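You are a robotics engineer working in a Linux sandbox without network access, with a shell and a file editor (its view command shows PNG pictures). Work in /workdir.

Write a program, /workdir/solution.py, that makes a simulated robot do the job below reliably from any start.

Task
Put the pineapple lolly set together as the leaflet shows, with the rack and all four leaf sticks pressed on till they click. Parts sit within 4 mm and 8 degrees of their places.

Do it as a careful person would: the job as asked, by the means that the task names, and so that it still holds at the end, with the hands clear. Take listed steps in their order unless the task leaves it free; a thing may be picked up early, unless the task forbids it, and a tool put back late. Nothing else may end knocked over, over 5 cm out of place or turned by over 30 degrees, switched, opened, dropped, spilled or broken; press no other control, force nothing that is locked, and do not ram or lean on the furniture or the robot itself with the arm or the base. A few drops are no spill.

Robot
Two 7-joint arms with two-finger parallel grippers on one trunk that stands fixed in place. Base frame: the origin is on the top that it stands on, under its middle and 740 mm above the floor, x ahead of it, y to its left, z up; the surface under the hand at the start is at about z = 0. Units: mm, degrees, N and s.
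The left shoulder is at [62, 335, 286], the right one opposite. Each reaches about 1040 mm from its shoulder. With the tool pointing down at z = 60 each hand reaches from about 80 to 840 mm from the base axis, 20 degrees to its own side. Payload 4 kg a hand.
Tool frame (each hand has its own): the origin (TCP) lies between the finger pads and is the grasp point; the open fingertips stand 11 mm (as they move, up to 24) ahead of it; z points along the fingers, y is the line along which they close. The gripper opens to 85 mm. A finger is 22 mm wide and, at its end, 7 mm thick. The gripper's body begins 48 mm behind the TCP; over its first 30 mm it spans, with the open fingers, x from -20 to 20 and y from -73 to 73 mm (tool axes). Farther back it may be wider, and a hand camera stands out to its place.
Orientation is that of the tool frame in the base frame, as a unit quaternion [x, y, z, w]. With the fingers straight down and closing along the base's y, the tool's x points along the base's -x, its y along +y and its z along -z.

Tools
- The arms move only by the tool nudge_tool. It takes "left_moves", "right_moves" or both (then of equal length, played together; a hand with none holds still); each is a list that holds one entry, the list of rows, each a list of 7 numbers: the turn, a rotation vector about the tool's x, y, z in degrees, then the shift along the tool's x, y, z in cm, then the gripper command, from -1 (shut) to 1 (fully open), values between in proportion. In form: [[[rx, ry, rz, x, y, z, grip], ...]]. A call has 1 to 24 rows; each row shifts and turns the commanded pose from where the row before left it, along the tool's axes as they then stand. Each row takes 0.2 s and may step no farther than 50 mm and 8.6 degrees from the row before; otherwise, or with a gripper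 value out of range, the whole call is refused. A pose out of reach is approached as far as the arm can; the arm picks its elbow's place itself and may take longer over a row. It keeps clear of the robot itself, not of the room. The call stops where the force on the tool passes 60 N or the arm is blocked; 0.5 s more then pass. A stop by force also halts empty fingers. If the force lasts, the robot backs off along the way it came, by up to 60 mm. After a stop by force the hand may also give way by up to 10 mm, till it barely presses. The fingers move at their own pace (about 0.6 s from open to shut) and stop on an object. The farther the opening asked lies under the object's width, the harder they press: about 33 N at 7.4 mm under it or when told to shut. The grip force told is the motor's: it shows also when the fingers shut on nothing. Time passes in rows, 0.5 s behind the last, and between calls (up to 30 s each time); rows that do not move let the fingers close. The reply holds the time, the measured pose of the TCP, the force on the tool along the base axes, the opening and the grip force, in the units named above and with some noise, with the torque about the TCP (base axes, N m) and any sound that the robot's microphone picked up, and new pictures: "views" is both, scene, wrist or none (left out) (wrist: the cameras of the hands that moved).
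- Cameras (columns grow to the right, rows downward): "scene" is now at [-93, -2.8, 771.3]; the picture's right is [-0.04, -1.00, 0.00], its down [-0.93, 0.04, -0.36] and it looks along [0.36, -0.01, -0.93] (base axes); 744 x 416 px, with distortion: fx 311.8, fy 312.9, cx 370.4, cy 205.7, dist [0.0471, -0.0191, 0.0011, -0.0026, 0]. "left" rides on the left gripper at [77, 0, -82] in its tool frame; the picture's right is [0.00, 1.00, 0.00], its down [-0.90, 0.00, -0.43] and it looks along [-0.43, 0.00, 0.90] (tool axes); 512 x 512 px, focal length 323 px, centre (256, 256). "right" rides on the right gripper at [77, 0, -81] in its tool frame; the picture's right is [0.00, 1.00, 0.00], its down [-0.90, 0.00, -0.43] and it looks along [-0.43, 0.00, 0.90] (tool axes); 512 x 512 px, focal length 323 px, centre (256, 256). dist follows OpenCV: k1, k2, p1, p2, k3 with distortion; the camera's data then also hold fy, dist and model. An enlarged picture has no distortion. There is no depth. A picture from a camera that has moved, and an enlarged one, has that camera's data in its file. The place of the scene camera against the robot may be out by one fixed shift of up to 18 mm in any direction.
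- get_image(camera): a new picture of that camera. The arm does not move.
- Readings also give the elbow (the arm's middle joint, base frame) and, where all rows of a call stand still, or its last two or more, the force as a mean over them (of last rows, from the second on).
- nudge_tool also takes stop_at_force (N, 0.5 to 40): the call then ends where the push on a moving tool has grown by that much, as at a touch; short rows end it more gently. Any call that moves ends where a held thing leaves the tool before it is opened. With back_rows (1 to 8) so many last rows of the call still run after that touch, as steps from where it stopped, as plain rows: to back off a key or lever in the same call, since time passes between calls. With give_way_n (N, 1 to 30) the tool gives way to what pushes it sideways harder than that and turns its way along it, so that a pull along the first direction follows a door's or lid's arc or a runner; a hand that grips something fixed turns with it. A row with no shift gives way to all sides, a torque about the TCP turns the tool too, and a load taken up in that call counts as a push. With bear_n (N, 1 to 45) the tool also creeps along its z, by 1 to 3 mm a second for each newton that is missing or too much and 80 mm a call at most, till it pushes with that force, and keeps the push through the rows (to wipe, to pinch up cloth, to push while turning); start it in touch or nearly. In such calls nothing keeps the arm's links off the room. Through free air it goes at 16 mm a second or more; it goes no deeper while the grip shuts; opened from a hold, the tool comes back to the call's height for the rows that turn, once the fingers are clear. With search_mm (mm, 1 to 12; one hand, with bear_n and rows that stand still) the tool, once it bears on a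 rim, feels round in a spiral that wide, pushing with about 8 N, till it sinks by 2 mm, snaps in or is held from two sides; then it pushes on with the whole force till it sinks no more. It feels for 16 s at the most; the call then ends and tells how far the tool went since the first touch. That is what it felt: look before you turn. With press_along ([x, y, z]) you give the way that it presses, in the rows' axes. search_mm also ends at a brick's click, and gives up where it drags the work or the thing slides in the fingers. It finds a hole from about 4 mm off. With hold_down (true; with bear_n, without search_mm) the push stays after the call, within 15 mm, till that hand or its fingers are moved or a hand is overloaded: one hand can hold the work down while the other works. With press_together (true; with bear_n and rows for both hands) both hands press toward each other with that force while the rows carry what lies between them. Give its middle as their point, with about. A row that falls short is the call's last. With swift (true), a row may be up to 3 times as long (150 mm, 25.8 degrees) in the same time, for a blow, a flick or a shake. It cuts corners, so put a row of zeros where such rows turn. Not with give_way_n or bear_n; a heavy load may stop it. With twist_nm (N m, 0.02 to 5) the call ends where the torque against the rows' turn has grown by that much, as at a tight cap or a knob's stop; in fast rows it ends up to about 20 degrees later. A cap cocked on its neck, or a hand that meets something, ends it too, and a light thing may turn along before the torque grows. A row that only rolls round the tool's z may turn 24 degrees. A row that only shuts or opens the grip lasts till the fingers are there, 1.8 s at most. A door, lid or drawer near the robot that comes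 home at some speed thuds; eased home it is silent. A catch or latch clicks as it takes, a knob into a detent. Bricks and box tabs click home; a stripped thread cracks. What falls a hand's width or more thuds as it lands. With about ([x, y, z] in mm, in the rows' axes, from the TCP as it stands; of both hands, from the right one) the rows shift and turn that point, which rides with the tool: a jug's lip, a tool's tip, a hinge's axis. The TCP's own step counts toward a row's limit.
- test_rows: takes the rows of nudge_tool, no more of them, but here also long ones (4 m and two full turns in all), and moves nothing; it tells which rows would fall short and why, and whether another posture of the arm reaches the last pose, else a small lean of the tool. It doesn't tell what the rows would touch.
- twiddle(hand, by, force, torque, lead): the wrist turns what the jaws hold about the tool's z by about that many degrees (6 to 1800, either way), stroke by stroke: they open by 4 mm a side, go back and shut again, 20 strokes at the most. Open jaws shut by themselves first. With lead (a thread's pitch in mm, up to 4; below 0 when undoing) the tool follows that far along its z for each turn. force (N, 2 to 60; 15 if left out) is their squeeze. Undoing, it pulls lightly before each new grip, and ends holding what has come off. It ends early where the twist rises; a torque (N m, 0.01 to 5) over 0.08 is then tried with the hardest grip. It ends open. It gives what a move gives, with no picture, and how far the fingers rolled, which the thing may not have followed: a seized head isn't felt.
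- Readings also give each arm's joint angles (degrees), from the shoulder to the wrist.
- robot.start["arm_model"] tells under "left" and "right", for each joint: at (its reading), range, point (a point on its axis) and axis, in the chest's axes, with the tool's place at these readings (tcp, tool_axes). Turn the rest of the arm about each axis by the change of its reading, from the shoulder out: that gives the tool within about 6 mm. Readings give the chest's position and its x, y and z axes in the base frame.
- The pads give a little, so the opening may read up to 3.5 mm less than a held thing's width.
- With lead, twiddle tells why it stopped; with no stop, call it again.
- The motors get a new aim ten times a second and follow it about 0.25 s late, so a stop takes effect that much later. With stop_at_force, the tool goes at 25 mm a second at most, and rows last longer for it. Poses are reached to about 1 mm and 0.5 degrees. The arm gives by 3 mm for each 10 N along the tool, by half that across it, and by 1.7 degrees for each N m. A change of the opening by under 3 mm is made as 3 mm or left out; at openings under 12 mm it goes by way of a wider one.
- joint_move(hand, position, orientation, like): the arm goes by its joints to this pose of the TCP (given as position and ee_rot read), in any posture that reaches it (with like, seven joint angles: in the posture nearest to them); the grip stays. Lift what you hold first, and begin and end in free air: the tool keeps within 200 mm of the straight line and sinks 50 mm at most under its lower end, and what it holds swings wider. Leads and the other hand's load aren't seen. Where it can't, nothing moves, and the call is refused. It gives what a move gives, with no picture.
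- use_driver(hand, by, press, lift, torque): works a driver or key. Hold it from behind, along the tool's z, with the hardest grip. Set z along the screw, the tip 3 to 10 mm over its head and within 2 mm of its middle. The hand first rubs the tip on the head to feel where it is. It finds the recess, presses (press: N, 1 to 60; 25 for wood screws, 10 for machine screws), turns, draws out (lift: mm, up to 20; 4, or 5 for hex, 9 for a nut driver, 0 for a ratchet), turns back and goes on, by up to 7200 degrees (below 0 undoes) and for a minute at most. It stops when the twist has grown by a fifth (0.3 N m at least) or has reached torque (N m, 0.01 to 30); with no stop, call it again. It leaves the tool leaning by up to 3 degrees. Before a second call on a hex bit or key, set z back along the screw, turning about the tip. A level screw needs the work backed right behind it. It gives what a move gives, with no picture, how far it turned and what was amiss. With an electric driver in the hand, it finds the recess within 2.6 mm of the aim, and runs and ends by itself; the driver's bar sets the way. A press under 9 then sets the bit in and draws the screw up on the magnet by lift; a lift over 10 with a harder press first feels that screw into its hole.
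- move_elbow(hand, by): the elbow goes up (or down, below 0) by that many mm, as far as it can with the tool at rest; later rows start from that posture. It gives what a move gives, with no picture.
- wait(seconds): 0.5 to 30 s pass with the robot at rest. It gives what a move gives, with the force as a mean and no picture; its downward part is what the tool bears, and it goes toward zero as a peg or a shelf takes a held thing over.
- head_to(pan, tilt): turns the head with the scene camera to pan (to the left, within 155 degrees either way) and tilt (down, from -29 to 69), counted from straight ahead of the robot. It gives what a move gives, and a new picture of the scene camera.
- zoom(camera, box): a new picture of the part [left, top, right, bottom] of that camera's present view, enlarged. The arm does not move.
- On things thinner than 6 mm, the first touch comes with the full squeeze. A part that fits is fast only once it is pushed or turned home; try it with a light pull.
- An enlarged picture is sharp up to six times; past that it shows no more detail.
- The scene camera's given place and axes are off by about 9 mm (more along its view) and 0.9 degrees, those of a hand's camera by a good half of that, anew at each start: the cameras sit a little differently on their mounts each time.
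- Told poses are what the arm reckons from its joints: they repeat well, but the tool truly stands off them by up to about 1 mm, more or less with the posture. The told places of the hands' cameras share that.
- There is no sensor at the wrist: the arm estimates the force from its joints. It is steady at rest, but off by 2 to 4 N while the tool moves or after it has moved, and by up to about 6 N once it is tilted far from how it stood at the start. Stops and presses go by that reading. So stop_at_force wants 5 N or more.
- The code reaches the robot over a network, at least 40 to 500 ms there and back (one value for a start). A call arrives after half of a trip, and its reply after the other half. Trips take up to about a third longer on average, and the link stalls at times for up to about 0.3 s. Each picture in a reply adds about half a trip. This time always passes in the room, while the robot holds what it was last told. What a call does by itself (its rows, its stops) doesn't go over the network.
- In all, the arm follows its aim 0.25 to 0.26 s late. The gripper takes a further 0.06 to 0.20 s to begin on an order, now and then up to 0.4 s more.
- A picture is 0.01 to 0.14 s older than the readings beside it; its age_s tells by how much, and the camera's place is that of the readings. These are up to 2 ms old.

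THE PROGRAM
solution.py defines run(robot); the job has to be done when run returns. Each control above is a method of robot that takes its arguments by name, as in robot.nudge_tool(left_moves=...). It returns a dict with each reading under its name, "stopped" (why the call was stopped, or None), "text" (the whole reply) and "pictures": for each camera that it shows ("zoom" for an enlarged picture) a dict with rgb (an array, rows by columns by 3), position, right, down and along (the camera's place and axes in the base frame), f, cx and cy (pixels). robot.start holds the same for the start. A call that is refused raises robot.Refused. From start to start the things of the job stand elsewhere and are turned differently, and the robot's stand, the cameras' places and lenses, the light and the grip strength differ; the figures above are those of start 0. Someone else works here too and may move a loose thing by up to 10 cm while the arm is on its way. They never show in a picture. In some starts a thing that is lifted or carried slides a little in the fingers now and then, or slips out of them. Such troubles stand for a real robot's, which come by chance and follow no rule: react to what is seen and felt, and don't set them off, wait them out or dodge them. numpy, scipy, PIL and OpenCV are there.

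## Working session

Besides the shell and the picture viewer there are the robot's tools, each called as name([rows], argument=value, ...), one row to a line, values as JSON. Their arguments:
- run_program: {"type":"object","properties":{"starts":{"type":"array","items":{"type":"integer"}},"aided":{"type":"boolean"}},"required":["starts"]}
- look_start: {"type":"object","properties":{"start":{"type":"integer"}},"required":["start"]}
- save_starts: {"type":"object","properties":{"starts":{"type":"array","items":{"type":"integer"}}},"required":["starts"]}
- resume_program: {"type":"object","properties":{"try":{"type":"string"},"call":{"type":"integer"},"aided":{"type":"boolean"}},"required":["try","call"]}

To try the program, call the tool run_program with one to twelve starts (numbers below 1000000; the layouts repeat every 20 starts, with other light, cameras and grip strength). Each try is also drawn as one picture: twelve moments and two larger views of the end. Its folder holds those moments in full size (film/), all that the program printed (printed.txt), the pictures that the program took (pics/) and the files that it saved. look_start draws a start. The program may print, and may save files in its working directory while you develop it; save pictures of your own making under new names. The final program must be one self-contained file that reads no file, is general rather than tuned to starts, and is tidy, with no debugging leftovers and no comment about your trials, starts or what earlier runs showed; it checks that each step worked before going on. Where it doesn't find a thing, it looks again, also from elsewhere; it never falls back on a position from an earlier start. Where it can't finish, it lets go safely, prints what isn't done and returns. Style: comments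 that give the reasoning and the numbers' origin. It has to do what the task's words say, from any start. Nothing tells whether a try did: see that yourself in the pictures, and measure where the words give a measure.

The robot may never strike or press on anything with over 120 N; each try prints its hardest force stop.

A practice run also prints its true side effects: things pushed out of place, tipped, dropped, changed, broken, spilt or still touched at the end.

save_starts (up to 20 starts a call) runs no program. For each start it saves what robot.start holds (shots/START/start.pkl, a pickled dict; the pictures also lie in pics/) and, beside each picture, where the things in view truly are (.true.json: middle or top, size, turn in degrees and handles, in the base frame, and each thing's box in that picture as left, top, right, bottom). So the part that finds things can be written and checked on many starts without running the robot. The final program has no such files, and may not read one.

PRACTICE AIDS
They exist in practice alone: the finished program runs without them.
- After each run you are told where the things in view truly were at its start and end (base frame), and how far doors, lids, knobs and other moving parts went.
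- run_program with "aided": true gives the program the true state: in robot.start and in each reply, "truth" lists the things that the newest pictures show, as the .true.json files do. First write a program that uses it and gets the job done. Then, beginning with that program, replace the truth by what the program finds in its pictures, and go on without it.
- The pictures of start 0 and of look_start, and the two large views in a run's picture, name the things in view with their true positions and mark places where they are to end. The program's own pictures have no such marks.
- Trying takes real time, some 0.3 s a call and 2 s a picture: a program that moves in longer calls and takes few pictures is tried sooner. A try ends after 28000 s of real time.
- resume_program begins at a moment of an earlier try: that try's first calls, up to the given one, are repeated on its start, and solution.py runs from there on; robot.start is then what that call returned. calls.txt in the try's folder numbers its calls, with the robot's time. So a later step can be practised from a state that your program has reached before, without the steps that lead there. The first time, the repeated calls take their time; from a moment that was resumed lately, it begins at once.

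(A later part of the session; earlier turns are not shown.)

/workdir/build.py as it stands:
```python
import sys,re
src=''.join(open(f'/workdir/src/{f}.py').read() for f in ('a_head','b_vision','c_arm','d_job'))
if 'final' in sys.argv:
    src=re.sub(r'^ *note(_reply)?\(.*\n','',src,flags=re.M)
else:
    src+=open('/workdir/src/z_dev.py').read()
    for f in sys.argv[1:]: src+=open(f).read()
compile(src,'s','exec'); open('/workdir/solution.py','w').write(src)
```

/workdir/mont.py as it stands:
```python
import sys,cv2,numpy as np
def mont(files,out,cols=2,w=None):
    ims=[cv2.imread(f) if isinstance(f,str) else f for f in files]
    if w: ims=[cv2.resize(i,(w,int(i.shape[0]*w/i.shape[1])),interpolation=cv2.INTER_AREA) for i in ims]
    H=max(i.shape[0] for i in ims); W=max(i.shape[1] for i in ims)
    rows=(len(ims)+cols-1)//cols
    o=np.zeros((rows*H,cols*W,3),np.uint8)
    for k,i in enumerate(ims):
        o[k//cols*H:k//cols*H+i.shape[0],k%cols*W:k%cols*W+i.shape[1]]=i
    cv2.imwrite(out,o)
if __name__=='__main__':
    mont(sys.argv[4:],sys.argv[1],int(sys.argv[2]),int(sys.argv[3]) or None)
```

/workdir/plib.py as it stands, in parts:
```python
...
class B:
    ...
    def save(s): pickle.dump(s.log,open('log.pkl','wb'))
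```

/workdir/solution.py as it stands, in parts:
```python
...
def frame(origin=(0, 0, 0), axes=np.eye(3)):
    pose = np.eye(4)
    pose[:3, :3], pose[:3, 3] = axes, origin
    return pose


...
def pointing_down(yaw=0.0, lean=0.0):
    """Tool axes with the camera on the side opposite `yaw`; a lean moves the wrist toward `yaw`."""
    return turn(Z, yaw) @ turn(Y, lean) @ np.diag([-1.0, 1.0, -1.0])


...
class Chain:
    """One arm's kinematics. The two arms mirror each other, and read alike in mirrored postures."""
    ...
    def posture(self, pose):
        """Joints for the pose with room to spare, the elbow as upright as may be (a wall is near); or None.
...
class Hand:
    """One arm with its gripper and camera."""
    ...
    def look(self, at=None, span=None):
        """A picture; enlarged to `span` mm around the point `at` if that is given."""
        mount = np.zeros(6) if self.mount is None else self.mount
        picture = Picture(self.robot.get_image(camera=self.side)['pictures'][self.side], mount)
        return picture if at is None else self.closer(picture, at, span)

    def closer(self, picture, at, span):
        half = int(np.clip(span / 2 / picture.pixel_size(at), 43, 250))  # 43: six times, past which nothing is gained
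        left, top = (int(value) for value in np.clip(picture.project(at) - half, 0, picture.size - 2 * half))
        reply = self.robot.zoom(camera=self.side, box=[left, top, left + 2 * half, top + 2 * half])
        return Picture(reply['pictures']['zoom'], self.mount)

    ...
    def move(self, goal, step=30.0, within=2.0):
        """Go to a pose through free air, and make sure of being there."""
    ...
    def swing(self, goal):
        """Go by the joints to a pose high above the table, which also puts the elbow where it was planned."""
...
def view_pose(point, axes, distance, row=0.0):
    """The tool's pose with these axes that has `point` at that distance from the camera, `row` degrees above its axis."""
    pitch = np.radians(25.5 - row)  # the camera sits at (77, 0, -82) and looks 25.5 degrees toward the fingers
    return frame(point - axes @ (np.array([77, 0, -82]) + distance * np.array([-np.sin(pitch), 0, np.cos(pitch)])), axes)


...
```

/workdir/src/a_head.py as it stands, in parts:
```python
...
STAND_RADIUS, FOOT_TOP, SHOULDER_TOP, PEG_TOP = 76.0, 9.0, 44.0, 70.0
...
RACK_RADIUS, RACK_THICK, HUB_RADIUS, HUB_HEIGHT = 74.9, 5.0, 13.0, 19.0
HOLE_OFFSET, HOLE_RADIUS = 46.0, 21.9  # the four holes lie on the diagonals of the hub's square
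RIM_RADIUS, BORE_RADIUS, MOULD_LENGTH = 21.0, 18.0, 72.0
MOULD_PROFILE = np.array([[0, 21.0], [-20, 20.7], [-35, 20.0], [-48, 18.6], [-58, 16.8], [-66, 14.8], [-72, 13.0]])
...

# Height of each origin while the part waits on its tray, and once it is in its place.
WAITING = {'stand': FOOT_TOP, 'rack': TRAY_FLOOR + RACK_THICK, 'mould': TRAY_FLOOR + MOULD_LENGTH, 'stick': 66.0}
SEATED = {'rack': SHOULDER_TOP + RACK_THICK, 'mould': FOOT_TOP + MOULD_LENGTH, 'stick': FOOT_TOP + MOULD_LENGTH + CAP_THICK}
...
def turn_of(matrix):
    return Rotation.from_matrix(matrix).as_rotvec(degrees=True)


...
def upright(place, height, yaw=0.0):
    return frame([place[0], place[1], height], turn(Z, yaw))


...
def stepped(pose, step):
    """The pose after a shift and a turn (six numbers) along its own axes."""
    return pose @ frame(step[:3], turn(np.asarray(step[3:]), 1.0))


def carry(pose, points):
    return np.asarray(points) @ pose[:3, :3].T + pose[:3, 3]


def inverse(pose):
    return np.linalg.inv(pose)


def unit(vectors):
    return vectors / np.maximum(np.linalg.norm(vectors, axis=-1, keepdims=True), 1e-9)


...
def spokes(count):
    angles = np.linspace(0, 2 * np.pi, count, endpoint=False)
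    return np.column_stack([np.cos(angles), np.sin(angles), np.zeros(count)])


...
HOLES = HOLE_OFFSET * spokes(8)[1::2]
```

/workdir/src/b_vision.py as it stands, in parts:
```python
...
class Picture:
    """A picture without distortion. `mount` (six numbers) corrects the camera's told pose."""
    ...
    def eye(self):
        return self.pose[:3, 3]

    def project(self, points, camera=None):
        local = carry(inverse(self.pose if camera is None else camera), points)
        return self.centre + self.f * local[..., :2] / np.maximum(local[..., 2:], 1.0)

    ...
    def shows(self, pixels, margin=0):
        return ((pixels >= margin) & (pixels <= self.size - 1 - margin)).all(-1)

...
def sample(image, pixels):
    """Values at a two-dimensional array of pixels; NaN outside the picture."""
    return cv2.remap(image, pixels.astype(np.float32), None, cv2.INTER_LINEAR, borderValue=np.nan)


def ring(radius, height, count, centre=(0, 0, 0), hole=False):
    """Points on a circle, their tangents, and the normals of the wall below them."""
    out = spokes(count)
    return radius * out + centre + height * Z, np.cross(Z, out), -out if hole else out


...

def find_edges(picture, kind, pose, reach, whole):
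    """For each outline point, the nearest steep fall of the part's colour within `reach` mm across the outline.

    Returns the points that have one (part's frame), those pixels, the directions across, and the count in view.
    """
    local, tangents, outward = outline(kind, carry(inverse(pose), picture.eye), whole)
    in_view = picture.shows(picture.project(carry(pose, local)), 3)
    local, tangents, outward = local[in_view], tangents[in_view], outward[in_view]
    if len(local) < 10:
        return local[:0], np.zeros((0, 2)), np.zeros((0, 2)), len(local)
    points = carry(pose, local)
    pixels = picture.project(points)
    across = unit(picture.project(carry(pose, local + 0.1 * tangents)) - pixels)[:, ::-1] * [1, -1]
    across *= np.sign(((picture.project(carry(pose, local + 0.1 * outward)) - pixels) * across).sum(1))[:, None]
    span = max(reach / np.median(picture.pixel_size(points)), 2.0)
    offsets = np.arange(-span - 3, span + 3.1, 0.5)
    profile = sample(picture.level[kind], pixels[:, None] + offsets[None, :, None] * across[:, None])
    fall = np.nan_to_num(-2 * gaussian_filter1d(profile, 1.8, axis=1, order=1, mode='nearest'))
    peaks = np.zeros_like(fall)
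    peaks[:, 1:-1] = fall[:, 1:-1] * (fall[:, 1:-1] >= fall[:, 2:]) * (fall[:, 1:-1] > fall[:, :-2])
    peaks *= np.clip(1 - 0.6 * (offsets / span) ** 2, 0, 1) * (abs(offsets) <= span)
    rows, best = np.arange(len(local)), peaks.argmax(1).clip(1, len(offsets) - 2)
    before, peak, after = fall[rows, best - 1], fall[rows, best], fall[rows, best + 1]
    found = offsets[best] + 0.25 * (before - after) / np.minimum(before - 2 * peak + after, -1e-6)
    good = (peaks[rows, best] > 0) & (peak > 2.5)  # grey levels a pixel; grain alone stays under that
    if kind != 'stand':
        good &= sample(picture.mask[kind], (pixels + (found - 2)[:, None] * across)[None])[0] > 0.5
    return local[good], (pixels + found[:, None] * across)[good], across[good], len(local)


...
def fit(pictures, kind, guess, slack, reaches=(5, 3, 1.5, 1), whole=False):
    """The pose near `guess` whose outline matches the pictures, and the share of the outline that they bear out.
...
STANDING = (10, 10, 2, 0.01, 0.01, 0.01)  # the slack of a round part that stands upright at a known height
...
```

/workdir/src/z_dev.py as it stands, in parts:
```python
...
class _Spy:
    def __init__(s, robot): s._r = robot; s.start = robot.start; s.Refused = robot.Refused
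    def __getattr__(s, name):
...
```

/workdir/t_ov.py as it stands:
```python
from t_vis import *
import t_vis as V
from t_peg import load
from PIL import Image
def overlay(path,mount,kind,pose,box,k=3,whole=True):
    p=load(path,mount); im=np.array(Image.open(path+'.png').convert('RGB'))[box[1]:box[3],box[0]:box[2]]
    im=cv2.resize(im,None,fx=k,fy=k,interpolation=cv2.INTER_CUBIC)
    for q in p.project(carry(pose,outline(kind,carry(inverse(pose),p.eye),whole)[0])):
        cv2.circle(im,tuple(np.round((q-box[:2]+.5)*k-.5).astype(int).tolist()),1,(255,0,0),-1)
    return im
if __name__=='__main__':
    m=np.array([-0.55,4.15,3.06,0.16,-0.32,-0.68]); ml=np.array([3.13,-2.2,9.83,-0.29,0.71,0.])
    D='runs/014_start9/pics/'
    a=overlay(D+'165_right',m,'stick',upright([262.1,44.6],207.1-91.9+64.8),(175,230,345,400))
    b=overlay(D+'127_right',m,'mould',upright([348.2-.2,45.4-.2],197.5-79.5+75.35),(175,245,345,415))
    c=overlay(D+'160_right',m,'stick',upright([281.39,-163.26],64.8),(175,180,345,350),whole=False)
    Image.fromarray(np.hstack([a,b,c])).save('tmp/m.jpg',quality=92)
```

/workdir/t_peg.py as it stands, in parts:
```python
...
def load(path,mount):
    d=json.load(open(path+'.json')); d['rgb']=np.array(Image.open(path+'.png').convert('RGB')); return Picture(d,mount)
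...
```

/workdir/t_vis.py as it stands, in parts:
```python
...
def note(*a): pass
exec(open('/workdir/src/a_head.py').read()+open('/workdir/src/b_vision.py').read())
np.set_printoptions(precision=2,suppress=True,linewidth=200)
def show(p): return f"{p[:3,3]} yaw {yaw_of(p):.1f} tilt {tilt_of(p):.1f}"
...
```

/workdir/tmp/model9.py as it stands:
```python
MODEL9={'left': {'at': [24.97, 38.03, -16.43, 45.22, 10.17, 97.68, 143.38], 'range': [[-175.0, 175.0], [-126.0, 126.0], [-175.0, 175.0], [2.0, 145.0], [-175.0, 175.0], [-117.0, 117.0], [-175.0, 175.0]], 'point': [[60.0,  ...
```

View /workdir/tmp/m.jpg

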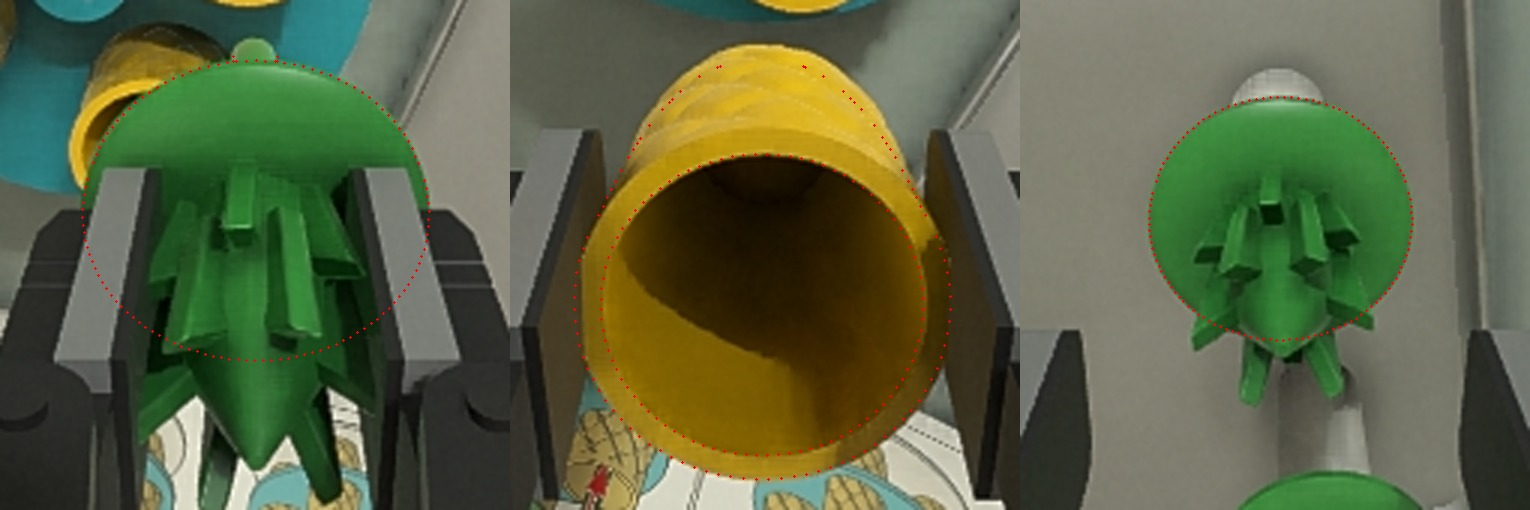

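```bash
cd /workdir && cat > t_prof.py <<'E'
from t_vis import *
from t_peg import load
m=np.array([-0.55,4.15,3.06,0.16,-0.32,-0.68]); ml=np.array([3.13,-2.2,9.83,-0.29,0.71,0.])
D='runs/014_start9/pics/'
hs=np.array([-1,-3,-6,-10,-15,-20,-25,-30,-35,-40,-45,-50,-55,-60,-64,-68,-70,-71.5])
print('      ',hs)
def carve(p,pose,kind='mould',hs=hs):
    out=[]; rs=np.arange(1,25,.1); eye=carry(inverse(pose),p.eye); a0=np.arctan2(eye[1],eye[0])
    for h in hs:
        v=[]
        for side in(-1,1):
            ang=a0+side*np.radians(np.arange(0,130,3)); pts=np.stack([rs[:,None]*np.cos(ang),rs[:,None]*np.sin(ang),np.full((len(rs),len(ang)),h)],-1)
            mk=np.nan_to_num(sample(p.mask[kind],p.project(carry(pose,pts))),nan=1).min(1)
            v.append(rs[np.argmax(mk<.5)])
        out.append(np.mean(v))
    return np.array(out)
allr=[]
for n in ('009_left','013_left','015_left','019_left','022_left','029_left','075_left','077_left','091_left','119_right','121_right','137_right','139_right'):
    p=load(D+n,ml if 'left' in n else m)
    for c in ([178,267],[174,177],[180,-177],[179,-267]):
        if not p.shows(p.project(np.array([[*c,76.],[*c,4.]])),25).all(): continue
        pose,s=fit([p],'mould',upright(c,76),STANDING)
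        if s>.8:
            e=carry(inverse(pose),p.eye); r=carve(p,pose); print(n,'%3.0f'%np.degrees(np.arctan2(np.hypot(*e[:2]),e[2]+36)),r.round(1)); allr.append(r)
L=pickle.load(open('runs/008_start9/log.pkl','rb')); print([(l['tag'],l['h'],l['box']) for l in L])
E
python3 t_prof.py
```

```text
       [ -1.   -3.   -6.  -10.  -15.  -20.  -25.  -30.  -35.  -40.  -45.  -50.  -55.  -60.  -64.  -68.  -70.  -71.5]
013_left  16 [14.2 13.6 12.9 11.9 10.6  9.5  8.4  7.4  6.6  5.9  5.1  4.   2.7  1.4  4.2  3.8  3.6  3.6]
019_left  46 [21.4 21.1 20.6 20.1 20.2 19.6 19.4 19.6 20.1 19.4 18.5 17.9 16.5 14.7 13.1 12.  11.6 10.9]
075_left   6 [1.8 2.3 2.6 3.6 3.7 3.7 3.5 3.3 3.3 3.3 3.4 3.5 3.8 4.  4.  4.1 5.2 5.1]
075_left  22 [16.2 15.4 14.3 12.6 10.7  8.8  6.9  4.9  2.9  1.   1.   4.5 12.  10.6  9.7  8.9  8.3  8. ]
077_left  13 [5.1 4.5 3.8 2.9 1.8 1.1 1.1 3.8 4.4 5.1 6.1 7.  7.7 7.9 7.3 6.7 6.4 6.2]
091_left  30 [16.7 15.5 13.8 11.3  8.4  5.5  2.9  2.1  7.9 18.9 17.8 17.9 14.9 13.2 11.4  9.6  8.8  8.1]
119_right  11 [3.2 2.4 1.8 1.  1.4 1.  1.5 2.4 4.7 3.8 2.9 2.  1.1 1.  1.  1.  1.  1. ]
119_right  22 [14.4 13.7 12.4 10.8  8.8  6.9  5.1  3.4  2.2  1.6  1.   2.5  5.9 11.4 16.4 15.6 15.  14.6]
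121_right  17 [8.5 7.9 7.  5.7 4.2 2.6 1.2 1.  1.8 3.5 4.8 4.8 3.7 2.6 1.7 1.2 1.1 1.2]
121_right  31 [16.7 15.5 13.7 11.2  8.2  5.   2.   1.7  8.  18.2 18.2 17.5 16.6 16.1 15.6 14.5 13.9 13.4]
137_right   5 [2.3 2.6 3.  4.1 4.6 5.2 5.6 5.8 6.2 6.6 6.7 6.7 6.6 6.6 6.6 6.6 6.6 6.6]
139_right  11 [1.4 1.1 1.  1.  1.  1.5 2.  2.6 3.3 3.9 4.7 5.6 5.7 6.  6.1 5.8 5.6 5.5]
[('', 'right', None), ('', 'right', None), ('', 'right', None), ('', 'right', None), ('', 'right', None), ('', 'right', None), ('', 'right', None), ('', 'right', None), ('', 'right', None), ('', 'right', None), ('', 'right', None), ('', 'right', None), ('', 'right', None), ('', 'right', None), ('', 'right', None), ('', 'right', None), ('', 'right', None), ('', 'right', None), ('', 'right', None), ('', 'right', None), ('', 'right', None), ('', 'right', None), ('', 'right', None), ('', 'right', None), ('', 'right', None), ('', 'right', None), ('', 'right', None), ('', 'right', None)]
```

```bash
cd /workdir && python3 - <<'E'
s=open('src/z_dev.py').read()
s=s.replace("s._r = robot; s.start = robot.start;","s._r = robot; s.start = dict(robot.start); s.start.setdefault('arm_model', MODEL9);")
s=s.replace("_S = {",open('tmp/model9.py').read()+"_S = {")
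open('src/z_dev.py','w').write(s)
E
cat > tmp/p3.py <<'E'

import pickle
def _run(robot):
    L,R=Hand(robot,'left'),Hand(robot,'right'); L.mount=np.array([3.13,-2.2,9.83,-0.29,0.71,0.]); R.opening=0; L.opening=85
    R.move(frame([330,-60,230],pointing_down(20)))
    p=R.pose[:3,3]-[0,0,35]; log=[]
    for yaw in (75,50):
        pose=view_pose(p,pointing_down(yaw,60),230,14)
        print(pose[:3,3],L.chain.posture(pose))
        if L.chain.posture(pose) is None: continue
        L.swing(pose); P=L.look(); Q=L.closer(P,p,130); log.append((P,Q,R.pose))
    pickle.dump([[ (q.told,q.f,q.centre) for q in l[:2]]+[l[2]] for l in log],open('log.pkl','wb'))
E
python3 build.py tmp/p3.py; python3 - <<'E'
import pickle,numpy as np
exec(open('/workdir/solution.py').read().split('# ---- development only')[0])
s=pickle.load(open('/workdir/shots/9/start.pkl','rb')); c=Chain(s,'left')
for yaw in (20,40,60,75,90,110):
    for lean in (40,60,75):
        pose=view_pose(np.array([330,-60,195.]),pointing_down(yaw,lean),230,14); print(yaw,lean,pose[:3,3].round(),c.posture(pose) is not None,end=' | ')
    print()
for yaw in (-20,-40,-60,-90):
    for lean in (-20,-40,-55):
        pose=view_pose(np.array([330,-60,195.]),pointing_down(yaw,lean),230,14); print(yaw,lean,pose[:3,3].round(),c.posture(pose) is not None,end=' | ')
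    print()
E
```

```text
20 40 [439. -20. 285.] True | 20 60 [461. -12. 240.] False | 20 75 [468. -10. 202.] False | 
40 40 [419.  15. 285.] True | 40 60 [437.  30. 240.] True | 40 75 [442.  34. 202.] True | 
60 40 [388.  40. 285.] True | 60 60 [400.  61. 240.] True | 60 75 [403.  67. 202.] True | 
75 40 [360.  52. 285.] True | 75 60 [366.  75. 240.] True | 75 75 [368.  82. 202.] True | 
90 40 [330.  56. 285.] True | 90 60 [330.  80. 240.] True | 90 75 [330.  87. 202.] False | 
110 40 [290.  49. 285.] True | 110 60 [282.  71. 240.] False | 110 75 [280.  78. 202.] False | 
-20 -20 [311. -53. 340.] True | -20 -40 [266. -37. 325.] True | -20 -55 [236. -26. 303.] True | 
-40 -20 [315. -47. 340.] True | -40 -40 [278. -16. 325.] True | -40 -55 [254.   4. 303.] True | 
-60 -20 [320. -43. 340.] False | -60 -40 [296.  -1. 325.] False | -60 -55 [280.  26. 303.] False | 
-90 -20 [330. -40. 340.] False | -90 -40 [330.   8. 325.] False | -90 -55 [330.  40. 303.] True | 
```

```bash
cd /workdir && sed -i 's/for yaw in (75,50):/for yaw in (75,45):/; s/pointing_down(yaw,60),230,14/pointing_down(yaw,75),250,22/' tmp/p3.py && python3 build.py tmp/p3.py
```

```text
(no output)
```

resume_program(try="014_start9", call=135)

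```text
start 9: the program crashed; ended at 233 s after 6 calls; force stops 0; side effects: lolly stick2 is still touched; picture: runs/015_start9/film.png
truly, at the start (base frame, mm): lolly stand middle [274.0, 7.0, 35.0], turned -94.0 degrees; lolly mould middle [178.0, 267.0, 40.0], turned -92.0 degrees; lolly mould middle [174.0, 177.0, 40.0], turned -92.0 degrees; lolly mould middle [180.0, -177.0, 40.0], turned -90.0 degrees; lolly mould middle [179.0, -267.0, 40.0], turned -90.0 degrees; lolly rack middle [308.0, 217.0, 16.0], turned -77.0 degrees; leaf stick middle [360.0, -163.0, 56.0], turned -90.0 degrees; leaf stick middle [359.0, -283.0, 56.0], turned -90.0 degrees; leaf stick middle [282.0, -163.0, 56.0], turned -90.0 degrees; leaf stick middle [281.0, -283.0, 56.0], turned -90.0 degrees; leaflet middle [536.0, -10.0, 133.0], turned -89.0 degrees; baking tray middle [270.0, -222.0, 29.0], turned -90.0 degrees
truly, at the end (base frame, mm): lolly stand middle [279.0, 5.0, 35.0], turned -94.0 degrees; lolly mould middle [250.0, 40.0, 45.0], turned -121.0 degrees; lolly mould middle [315.0, 36.0, 45.0], turned -71.0 degrees; lolly mould middle [245.0, -24.0, 45.0], turned -67.0 degrees; lolly mould middle [310.0, -30.0, 45.0], turned -98.0 degrees; lolly rack middle [279.0, 5.0, 56.0], turned -94.0 degrees; leaf stick middle [360.0, -163.0, 56.0], turned -90.0 degrees; leaf stick middle [359.0, -283.0, 56.0], turned -90.0 degrees; leaf stick middle [330.0, -59.0, 194.0], turned -62.0 degrees; leaf stick middle [281.0, -283.0, 56.0], turned -90.0 degrees; leaflet middle [542.0, -16.0, 133.0], turned -90.0 degrees; baking tray middle [266.0, 218.0, 6.0], turned -92.0 degrees; baking tray middle [270.0, -223.0, 29.0], turned -90.0 degrees
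[375.52 113.05 178.73] [-21.07  50.48 -15.   115.58 -56.61  72.45 160.63]
[455.23  67.03 178.73] [  2.33  64.02  -5.    68.83 -47.27 104.24 142.23]
real 5 s cpu 0
Traceback (most recent call last):
  File "solution.py", line 1093, in run
    try: _run(_Spy(robot))
         ~~~~^^^^^^^^^^^^^
  File "solution.py", line 1106, in _run
    L.swing(pose); P=L.look(); Q=L.closer(P,p,130); log.append((P,Q,R.pose))
    ~~~~~~~^^^^^^
  File "solution.py", line 655, in swing
    raise Trouble(f'the {self.side} arm was {self.reply["stopped"]}')
<run_path>.Trouble: the left arm was stopped (left hand): the arm was blocked (hand on something outside); the commanded pose is now the measured one
```

resume_program(try="014_start9", call=101)

```text
start 9: the program crashed; ended at 181 s after 6 calls; force stops 0; side effects: lolly mould2 is still touched; picture: runs/016_start9/film.png
truly, at the start (base frame, mm): lolly stand middle [274.0, 7.0, 35.0], turned -94.0 degrees; lolly mould middle [178.0, 267.0, 40.0], turned -92.0 degrees; lolly mould middle [174.0, 177.0, 40.0], turned -92.0 degrees; lolly mould middle [180.0, -177.0, 40.0], turned -90.0 degrees; lolly mould middle [179.0, -267.0, 40.0], turned -90.0 degrees; lolly rack middle [308.0, 217.0, 16.0], turned -77.0 degrees; leaf stick middle [360.0, -163.0, 56.0], turned -90.0 degrees; leaf stick middle [359.0, -283.0, 56.0], turned -90.0 degrees; leaf stick middle [282.0, -163.0, 56.0], turned -90.0 degrees; leaf stick middle [281.0, -283.0, 56.0], turned -90.0 degrees; leaflet middle [536.0, -10.0, 133.0], turned -89.0 degrees; baking tray middle [270.0, -222.0, 29.0], turned -90.0 degrees
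truly, at the end (base frame, mm): lolly stand middle [277.0, 6.0, 35.0], turned -95.0 degrees; lolly mould middle [248.0, 41.0, 45.0], turned -122.0 degrees; lolly mould middle [313.0, 36.0, 45.0], turned -72.0 degrees; lolly mould middle [341.0, -55.0, 193.0], turned -77.0 degrees; lolly mould middle [179.0, -267.0, 40.0], turned -90.0 degrees; lolly rack middle [277.0, 6.0, 56.0], turned -95.0 degrees; leaf stick middle [360.0, -163.0, 56.0], turned -90.0 degrees; leaf stick middle [359.0, -283.0, 56.0], turned -90.0 degrees; leaf stick middle [282.0, -163.0, 56.0], turned -90.0 degrees; leaf stick middle [281.0, -283.0, 56.0], turned -90.0 degrees; leaflet middle [542.0, -17.0, 133.0], turned -90.0 degrees; baking tray middle [266.0, 218.0, 6.0], turned -92.0 degrees; baking tray middle [270.0, -222.0, 29.0], turned -90.0 degrees
[376.42 112.35 178.83] [-20.94  50.5  -15.   115.44 -56.7   72.48 160.52]
[456.13  66.33 178.83] [  2.4   64.11  -5.    68.56 -47.35 104.32 142.06]
real 5 s cpu 0
Traceback (most recent call last):
  File "solution.py", line 1093, in run
    try: _run(_Spy(robot))
         ~~~~^^^^^^^^^^^^^
  File "solution.py", line 1106, in _run
    L.swing(pose); P=L.look(); Q=L.closer(P,p,130); log.append((P,Q,R.pose))
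    ~~~~~~~^^^^^^
  File "solution.py", line 655, in swing
    raise Trouble(f'the {self.side} arm was {self.reply["stopped"]}')
<run_path>.Trouble: the left arm was stopped (left hand): the arm was blocked (hand on something outside); the commanded pose is now the measured one
```

```bash
cd /workdir && ls runs/015_start9/pics runs/016_start9/pics | tail -22; python3 mont.py tmp/m.jpg 2 600 $(ls runs/015_start9/pics/*zoom.png | tail -1) $(ls runs/016_start9/pics/*zoom.png | tail -1); cat runs/015_start9/moves.txt runs/016_start9/moves.txt | cut -c1-100
```

```text
runs/015_start9/pics:
170_left.json
170_left.png
171_zoom.json
171_zoom.png

runs/016_start9/pics:
131_left.json
131_left.png
132_zoom.json
132_zoom.png
  .1 r t224.5 [329.5, -58.7, 230.0] y20 q[37, 15, -10, 104, 3, 61, 152] e[151, -269, 692] F[-1.3, -0
  .2 l t226.9 [367.7, 256.4, 219.9] y68 q[-21, 23, -5, 110, -30, 74, 144] e[211, 393, 673] F[-1.9, 1
  .3 l t229.2 [375.3, 112.6, 179.0] y75 q[-23, 51, -17, 115, -56, 71, 159] e[358, 460, 554] F[-3.1, 
  .6 l t233.2 [431.1, 84.4, 181.3] y56 q[-6, 59, -9, 86, -50, 93, 148] e[416, 371, 506] F[-2.3, -0.2
  .1 r t172.7 [330.4, -59.4, 230.1] y20 q[37, 16, -10, 104, 3, 61, 152] e[152, -267, 692] F[-0.4, -0
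  .2 l t175.2 [368.3, 255.6, 219.2] y68 q[-20, 23, -6, 110, -30, 74, 143] e[212, 392, 673] F[-3.0, 0
  .3 l t177.3 [376.9, 111.5, 179.3] y75 q[-22, 51, -18, 115, -56, 71, 159] e[358, 460, 553] F[-2.2, 
  .6 l t181.3 [430.6, 83.8, 180.5] y56 q[-6, 59, -9, 86, -49, 92, 148] e[416, 372, 506] F[-1.2, -0.3
```

View /workdir/tmp/m.jpg

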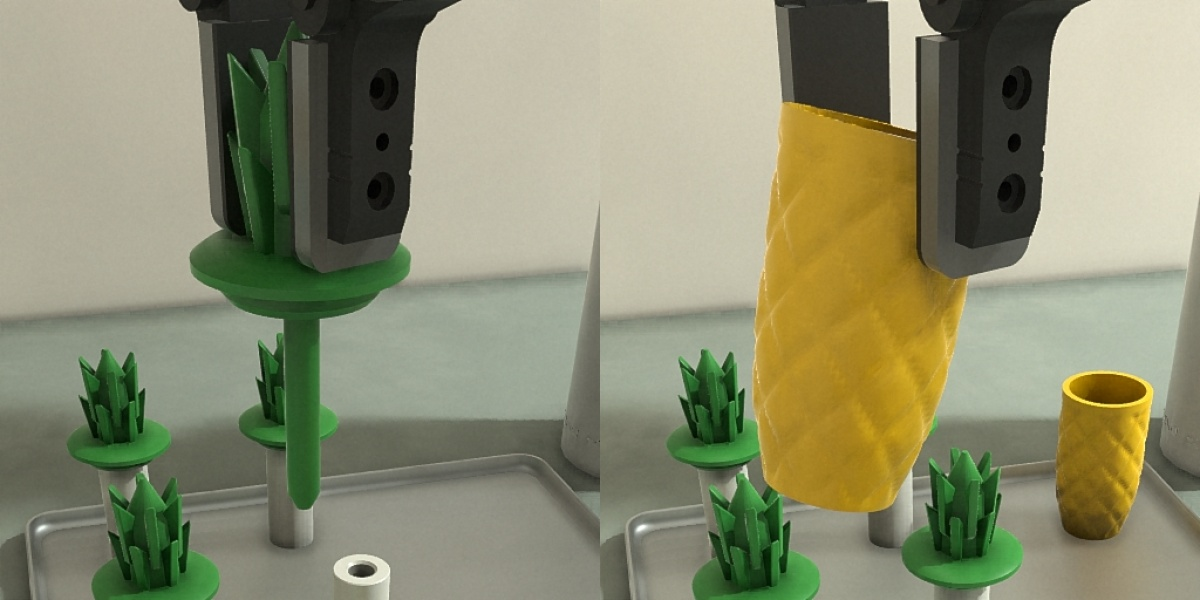

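```bash
cd /workdir && cat > t_prof2.py <<'E'
from t_vis import *
import t_vis as V
from t_peg import load
from t_ov import overlay
from PIL import Image
ml=np.array([3.13,-2.2,9.83,-0.29,0.71,0.])
def widths(p,pose,kind,hs):
    eye=carry(inverse(pose),p.eye); side=unit(np.cross(Z,eye)); out=[]
    rs=np.arange(0,30,.05)
    for h in hs:
        v=[]
        for s in (-1,1):
            mk=sample(p.mask[kind],p.project(carry(pose,(s*rs[:,None]*side+h*Z)[None])))[0]
            v.append(rs[np.argmax(mk<.5)])
        out.append(v)
    return np.array(out).T
def axis(p,pose,kind):
    hs=np.arange(-80,50,.1); mk=sample(p.mask[kind],p.project(carry(pose,(hs[:,None]*Z)[None])))[0]>.5
    return hs[1:][mk[1:]!=mk[:-1]]
p=load('runs/016_start9/pics/132_zoom',ml)
T=frame([330.4,-59.4,230.1],pointing_down(20)); g=V.__dict__
held=inverse(frame([178.5,-177.1,79.5],pointing_down(7,15)))@upright([178.31,-177.26],75.35,7)
pose=T@held; print(show(pose))
hs=-np.array([2,4,7,10,15,20,25,30,35,40,45,50,55,60,64,67,70,71])
w=widths(p,pose,'mould',hs); print(hs); print(w); print(w.mean(0)); print(axis(p,pose,'mould'))
q,s=fit([p],'mould',upright([179,-267],76),STANDING); print(show(q),s); w=widths(p,q,'mould',hs); print(w.mean(0),(w[0]-w[1])/2)
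p=load('runs/015_start9/pics/171_zoom',ml)
pose=upright([329.5,-58.7],230-91.9+65.4,20); e=carry(inverse(pose),p.eye); print('elev',np.degrees(np.arctan2(e[2],np.hypot(*e[:2]))))
hs=np.array([5,4,3,2,1,0,-1,-2,-3,-4,-5,-6,-7,-8,-9,-10,-12,-14,-45,-50,-52,-54,-56,-57]); w=widths(p,pose,'stick',hs); print(hs); print(w); print(w.mean(0)); print(axis(p,pose,'stick'))
E
python3 t_prof2.py
```

```text
[331.27 -59.23 226.04] yaw 20.0 tilt 15.0
[ -2  -4  -7 -10 -15 -20 -25 -30 -35 -40 -45 -50 -55 -60 -64 -67 -70 -71]
[[22.2  21.9  21.75 21.7  21.   19.05 21.7  21.5  22.25 22.35 21.45 20.5  20.85 16.65 18.05 16.9  16.7  16.35]
 [ 4.    4.9   5.55  6.2   7.5   9.15 19.45 19.5  19.65 19.3  19.4  18.7  17.1  17.15 15.8  15.   14.25 14.05]]
[13.1  13.4  13.65 13.95 14.25 14.1  20.58 20.5  20.95 20.83 20.43 19.6  18.98 16.9  16.93 15.95 15.47 15.2 ]
[-76.6   0.4   0.6   2. ]
[ 178.   -268.49   76.17] yaw -0.0 tilt 0.0 0.8905109489051095
[20.83 20.9  20.43 20.5  20.93 21.12 20.12 20.9  20.65 20.48 20.03 19.52 18.83 17.18 16.07 15.95 14.73 14.7 ] [ 0.03 -0.2  -0.03 -0.4  -0.72 -0.67 -0.17 -0.95 -0.55 -0.27 -0.88 -0.83 -1.17 -1.18 -1.62 -0.6  -0.88 -0.95]
elev 16.311444315408202
[  5   4   3   2   1   0  -1  -2  -3  -4  -5  -6  -7  -8  -9 -10 -12 -14 -45 -50 -52 -54 -56 -57]
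[[ 0.    0.    0.    0.    0.    0.   23.25 22.85 22.9  22.3  20.85 18.65 16.95 16.   15.   13.5   5.4   4.2   4.25  4.05  4.05  3.8   2.9   2.3 ]
 [ 0.    0.    0.    0.    0.    0.    0.1   2.95 21.85 21.05 19.05 16.8  15.8  14.85 13.85 12.1   4.05  3.3   3.6   3.65  3.65  3.35  2.4   1.8 ]]
[ 0.    0.    0.    0.    0.    0.   11.68 12.9  22.38 21.68 19.95 17.73 16.38 15.43 14.43 12.8   4.72  3.75  3.92  3.85  3.85  3.58  2.65  2.05]
[-58.2  -0.8  38.6  39.3]
```

```bash
cd /workdir && python3 - <<'E'
def sub(f,a,b):
    s=open(f).read(); assert s.count(a)==1,(f,a,s.count(a)); open(f,'w').write(s.replace(a,b))
s=open('src/a_head.py').read()
i,j=s.index('RIM_RADIUS, BORE'),s.index('# Height of each')
s=s[:i]+'''RIM_RADIUS, BORE_RADIUS, MOULD_LENGTH = 20.9, 18.0, 72.0
CAP_RADIUS, CAP_THICK, CAP_DOME = 23.0, 2.5, 2.5
CROWN_RADIUS, CROWN_HEIGHT, STEM_LENGTH = 15.0, 38.0, 57.5
HOLDER_RADIUS, HOLDER_TOP, TRAY_FLOOR, TRAY_RIM = 9.0, 58.0, 4.0, 12.0
# The convex turned bodies that they are made of, as (height, radius).
MOULD_BODY = np.array([(0, RIM_RADIUS), (-30, 20.9), (-42, 20.5), (-52, 19.2), (-62, 16.7), (-MOULD_LENGTH, 14.0)])
CAP_BODY = np.array([(CAP_DOME, 15.0), (0, CAP_RADIUS), (-CAP_THICK, CAP_RADIUS), (-8, 16.0)])
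STEM_BODY = np.array([(-8, 3.7), (-52, 3.7), (-STEM_LENGTH, 2.0)])
CROWN_BODY = np.array([(CAP_DOME, 10.0), (20, 13.0), (32, 12.0), (CROWN_HEIGHT, 4.0)])

'''+s[j:]
s=s.replace("'stick': 66.0}","'stick': 65.5}")
open('src/a_head.py','w').write(s)
s=open('src/b_vision.py').read()
i,j=s.index('def ring('),s.index('def find_edges')
s=s[:i]+'''def ring(radius, count, centre=(0, 0, 0), hole=False):
    """Points on a level circle, their tangents, and the directions that lead off the part."""
    out = spokes(count)
    return radius * out + centre, np.cross(Z, out), -out if hole else out


def sharp_arc(eye, radius, count, **where):
    """The part of a top face's round edge whose wall is out of sight; a wall in deep shade blurs the rest."""
    points, tangents, outward = ring(radius, count, **where)
    sharp = ((eye - points) * outward).sum(1) < 0
    return points[sharp], tangents[sharp], outward[sharp]


def body_points(body, count=48):
    return (body[:, 1, None, None] * spokes(count) + body[:, 0, None, None] * Z).reshape(-1, 3)


def sighted(eye, points):
    """Points as seen from `eye`, on a plane through the origin that faces it."""
    across = np.linalg.svd(eye[None])[2][1:]
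    return ((points - eye) @ across.T * (eye @ eye / ((eye - points) @ eye))[:, None]).astype(np.float32)


def silhouette(eye, body, spacing=1.3):
    """Evenly spaced points round a convex body as seen from `eye`, with tangents and outward directions."""
    points = body_points(body)
    corners = points[cv2.convexHull(sighted(eye, points), returnPoints=False)[:, 0]]
    corners = np.vstack([corners, corners[:1]])
    run = np.append(0, np.linalg.norm(np.diff(sighted(eye, corners), axis=0), axis=1).cumsum())
    even = np.column_stack([np.interp(np.arange(0, run[-1], spacing), run, values) for values in corners.T])
    return even, unit(np.roll(even, -1, 0) - np.roll(even, 1, 0)), unit(even - points.mean(0))


def outline(kind, eye, whole):
    """Points, tangents and outward directions of the edges seen from `eye`, all in the part's frame.

    `whole` adds the part's lower end, which a holder or the rack hides when it stands in one.
    """
    if kind == 'stand':
        pieces = [ring(STAND_RADIUS, 160)]
    elif kind == 'rack':
        pieces = [sharp_arc(eye, RACK_RADIUS, 160)] + [sharp_arc(eye, HOLE_RADIUS, 64, centre=hole, hole=True) for hole in HOLES]
    elif kind == 'mould':
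        pieces = [silhouette(eye, MOULD_BODY) if whole else sharp_arc(eye, RIM_RADIUS, 90)]
        if eye[2] > 0.25 * np.linalg.norm(eye):
            pieces.append(ring(BORE_RADIUS, 90, hole=True))
    else:
        pieces = [silhouette(eye, CAP_BODY)]
        if whole:
            cap, stem = sighted(eye, pieces[0][0]), silhouette(eye, STEM_BODY, 0.7)
            past_cap = np.array([cv2.pointPolygonTest(cap, pixel, True) < -0.7 for pixel in sighted(eye, stem[0]).tolist()])
            pieces.append([column[past_cap] for column in stem])
    return [np.vstack(column) for column in zip(*pieces)]


'''+s[j:]
open('src/b_vision.py','w').write(s)
E
cat > t_held.py <<'E'
from t_vis import *
from t_peg import load
from t_ov import overlay
from PIL import Image
m=np.array([-0.55,4.15,3.06,0.16,-0.32,-0.68]); ml=np.array([3.13,-2.2,9.83,-0.29,0.71,0.])
D='runs/014_start9/pics/'
def tool(p,side): # the tool pose from the told camera pose
    s=pickle.load(open('shots/9/start.pkl','rb')); T=frame(s[side+'_position'],Rotation.from_quat(s[side+'_ee_rot']).as_matrix())
    return p.told@inverse(Picture(s['pictures'][side]).told)@T
if __name__=='__main__':
  for kind,names,G,part in (
    ('stick',('165_right','169_right','171_right','173_right'),frame([281.4,-163.2,91.9],pointing_down(-8)),upright([281.39,-163.26],64.8,-8)),
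    ('mould',('127_right','130_right'),frame([178.5,-177.1,79.5],pointing_down(7,15)),upright([178.31,-177.26],75.35,7)),
    ('mould',('145_right','148_right'),frame([177.7,-266.9,80],pointing_down(-17,25)),upright([177.85,-266.98],75.3,-17)),
    ('mould',('084_left','091_left'),frame([177.9,267.5,80.6],pointing_down(15,25)),upright([178.2,267.5],76.15,15))):
    for n in names:
        side=n.split('_')[1]; p=load(D+n,m if side=='right' else ml); g=tool(p,side)@inverse(G)@part
        for off in ([0]*6,[0,0,5,0,0,0],[2,0,0,0,5,0]):
            t=time.time(); g1=stepped(g,np.array(off,float)); q,s=fit([p],kind,g1,(4,1.5,6,1,6,.01),reaches=(6,4,2.5,1.5,1),whole=True); d=inverse(g)@q
            print(n,off,d[:3,3],turn_of(d[:3,:3]),round(s,2),round(time.time()-t,2))
  a=overlay(D+'165_right',m,'stick',upright([262.1,44.6],207.1-91.9+64.8),(175,230,345,400))
  b=overlay(D+'127_right',m,'mould',upright([348.2-.2,45.4-.2],197.5-79.5+75.35),(175,245,345,415))
  Image.fromarray(np.hstack([a,b])).save('tmp/m.jpg',quality=92)
E
python3 t_held.py
```

```text
165_right [0, 0, 0, 0, 0, 0] [-0.32 -0.09 -0.3 ] [ 0.04  1.   -0.  ] 0.55 0.01
165_right [0, 0, 5, 0, 0, 0] [-0.36 -0.09 -0.19] [ 0.04  1.   -0.  ] 0.54 0.01
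165_right [2, 0, 0, 0, 5, 0] [-0.29 -0.09 -0.37] [ 0.03  1.02 -0.  ] 0.55 0.01
169_right [0, 0, 0, 0, 0, 0] [-0.07 -0.07 -1.87] [0.02 3.34 0.  ] 0.46 0.01
169_right [0, 0, 5, 0, 0, 0] [-1.4  -0.08  4.39] [  0.17 -12.2    0.  ] 0.48 0.01
169_right [2, 0, 0, 0, 5, 0] [-0.03 -0.06 -2.02] [ 0.08  3.58 -0.  ] 0.43 0.01
171_right [0, 0, 0, 0, 0, 0] [ 0.18 -0.1  -2.93] [-0.34  4.73  0.  ] 0.42 0.01
171_right [0, 0, 5, 0, 0, 0] [ 0.05 -0.06 -2.61] [-0.14  4.78  0.  ] 0.44 0.01
171_right [2, 0, 0, 0, 5, 0] [ 0.1  -0.1  -2.79] [-0.34  4.92  0.01] 0.43 0.01
173_right [0, 0, 0, 0, 0, 0] [-0.06 -0.05 -1.78] [-0.09  3.09  0.  ] 0.46 0.01
173_right [0, 0, 5, 0, 0, 0] [-0.08 -0.1  -1.69] [-0.17  2.93  0.  ] 0.48 0.01
173_right [2, 0, 0, 0, 5, 0] [ 0.23 -0.09 -3.03] [-0.21  4.77  0.01] 0.4 0.01
127_right [0, 0, 0, 0, 0, 0] [ 0.25 -0.02  0.93] [ 0.12  0.91 -0.  ] 0.73 0.01
127_right [0, 0, 5, 0, 0, 0] [ 0.24 -0.02  0.94] [ 0.11  0.91 -0.  ] 0.73 0.01
127_right [2, 0, 0, 0, 5, 0] [ 0.25 -0.02  0.93] [ 0.13  0.92 -0.01] 0.73 0.01
130_right [0, 0, 0, 0, 0, 0] [0.15 0.02 1.18] [-0.05  0.77 -0.  ] 0.66 0.01
130_right [0, 0, 5, 0, 0, 0] [0.14 0.02 1.19] [-0.05  0.77 -0.  ] 0.66 0.01
130_right [2, 0, 0, 0, 5, 0] [0.16 0.02 1.17] [-0.04  0.78  0.  ] 0.66 0.01
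145_right [0, 0, 0, 0, 0, 0] [-0.38  0.2   1.26] [-0.39  0.63 -0.  ] 0.67 0.01
145_right [0, 0, 5, 0, 0, 0] [-0.39  0.2   1.28] [-0.4   0.62 -0.  ] 0.67 0.01
145_right [2, 0, 0, 0, 5, 0] [-0.38  0.2   1.26] [-0.4   0.64  0.02] 0.67 0.01
148_right [0, 0, 0, 0, 0, 0] [-0.39  0.14  1.26] [-0.3   0.65 -0.  ] 0.71 0.01
148_right [0, 0, 5, 0, 0, 0] [-0.4   0.14  1.27] [-0.3   0.64 -0.  ] 0.71 0.01
148_right [2, 0, 0, 0, 5, 0] [-0.39  0.14  1.26] [-0.31  0.65  0.01] 0.72 0.01
084_left [0, 0, 0, 0, 0, 0] [-0.54  0.63  0.87] [ 0.69  0.74 -0.  ] 0.65 0.01
084_left [0, 0, 5, 0, 0, 0] [-0.54  0.63  0.88] [ 0.69  0.74 -0.  ] 0.65 0.01
084_left [2, 0, 0, 0, 5, 0] [-0.53  0.63  0.87] [ 0.69  0.75 -0.03] 0.65 0.01
091_left [0, 0, 0, 0, 0, 0] [-0.54  0.64  0.91] [ 0.6   0.65 -0.  ] 0.81 0.01
091_left [0, 0, 5, 0, 0, 0] [-0.55  0.64  0.92] [ 0.59  0.65 -0.  ] 0.81 0.01
091_left [2, 0, 0, 0, 5, 0] [-0.54  0.64  0.91] [ 0.6   0.66 -0.03] 0.81 0.01
```

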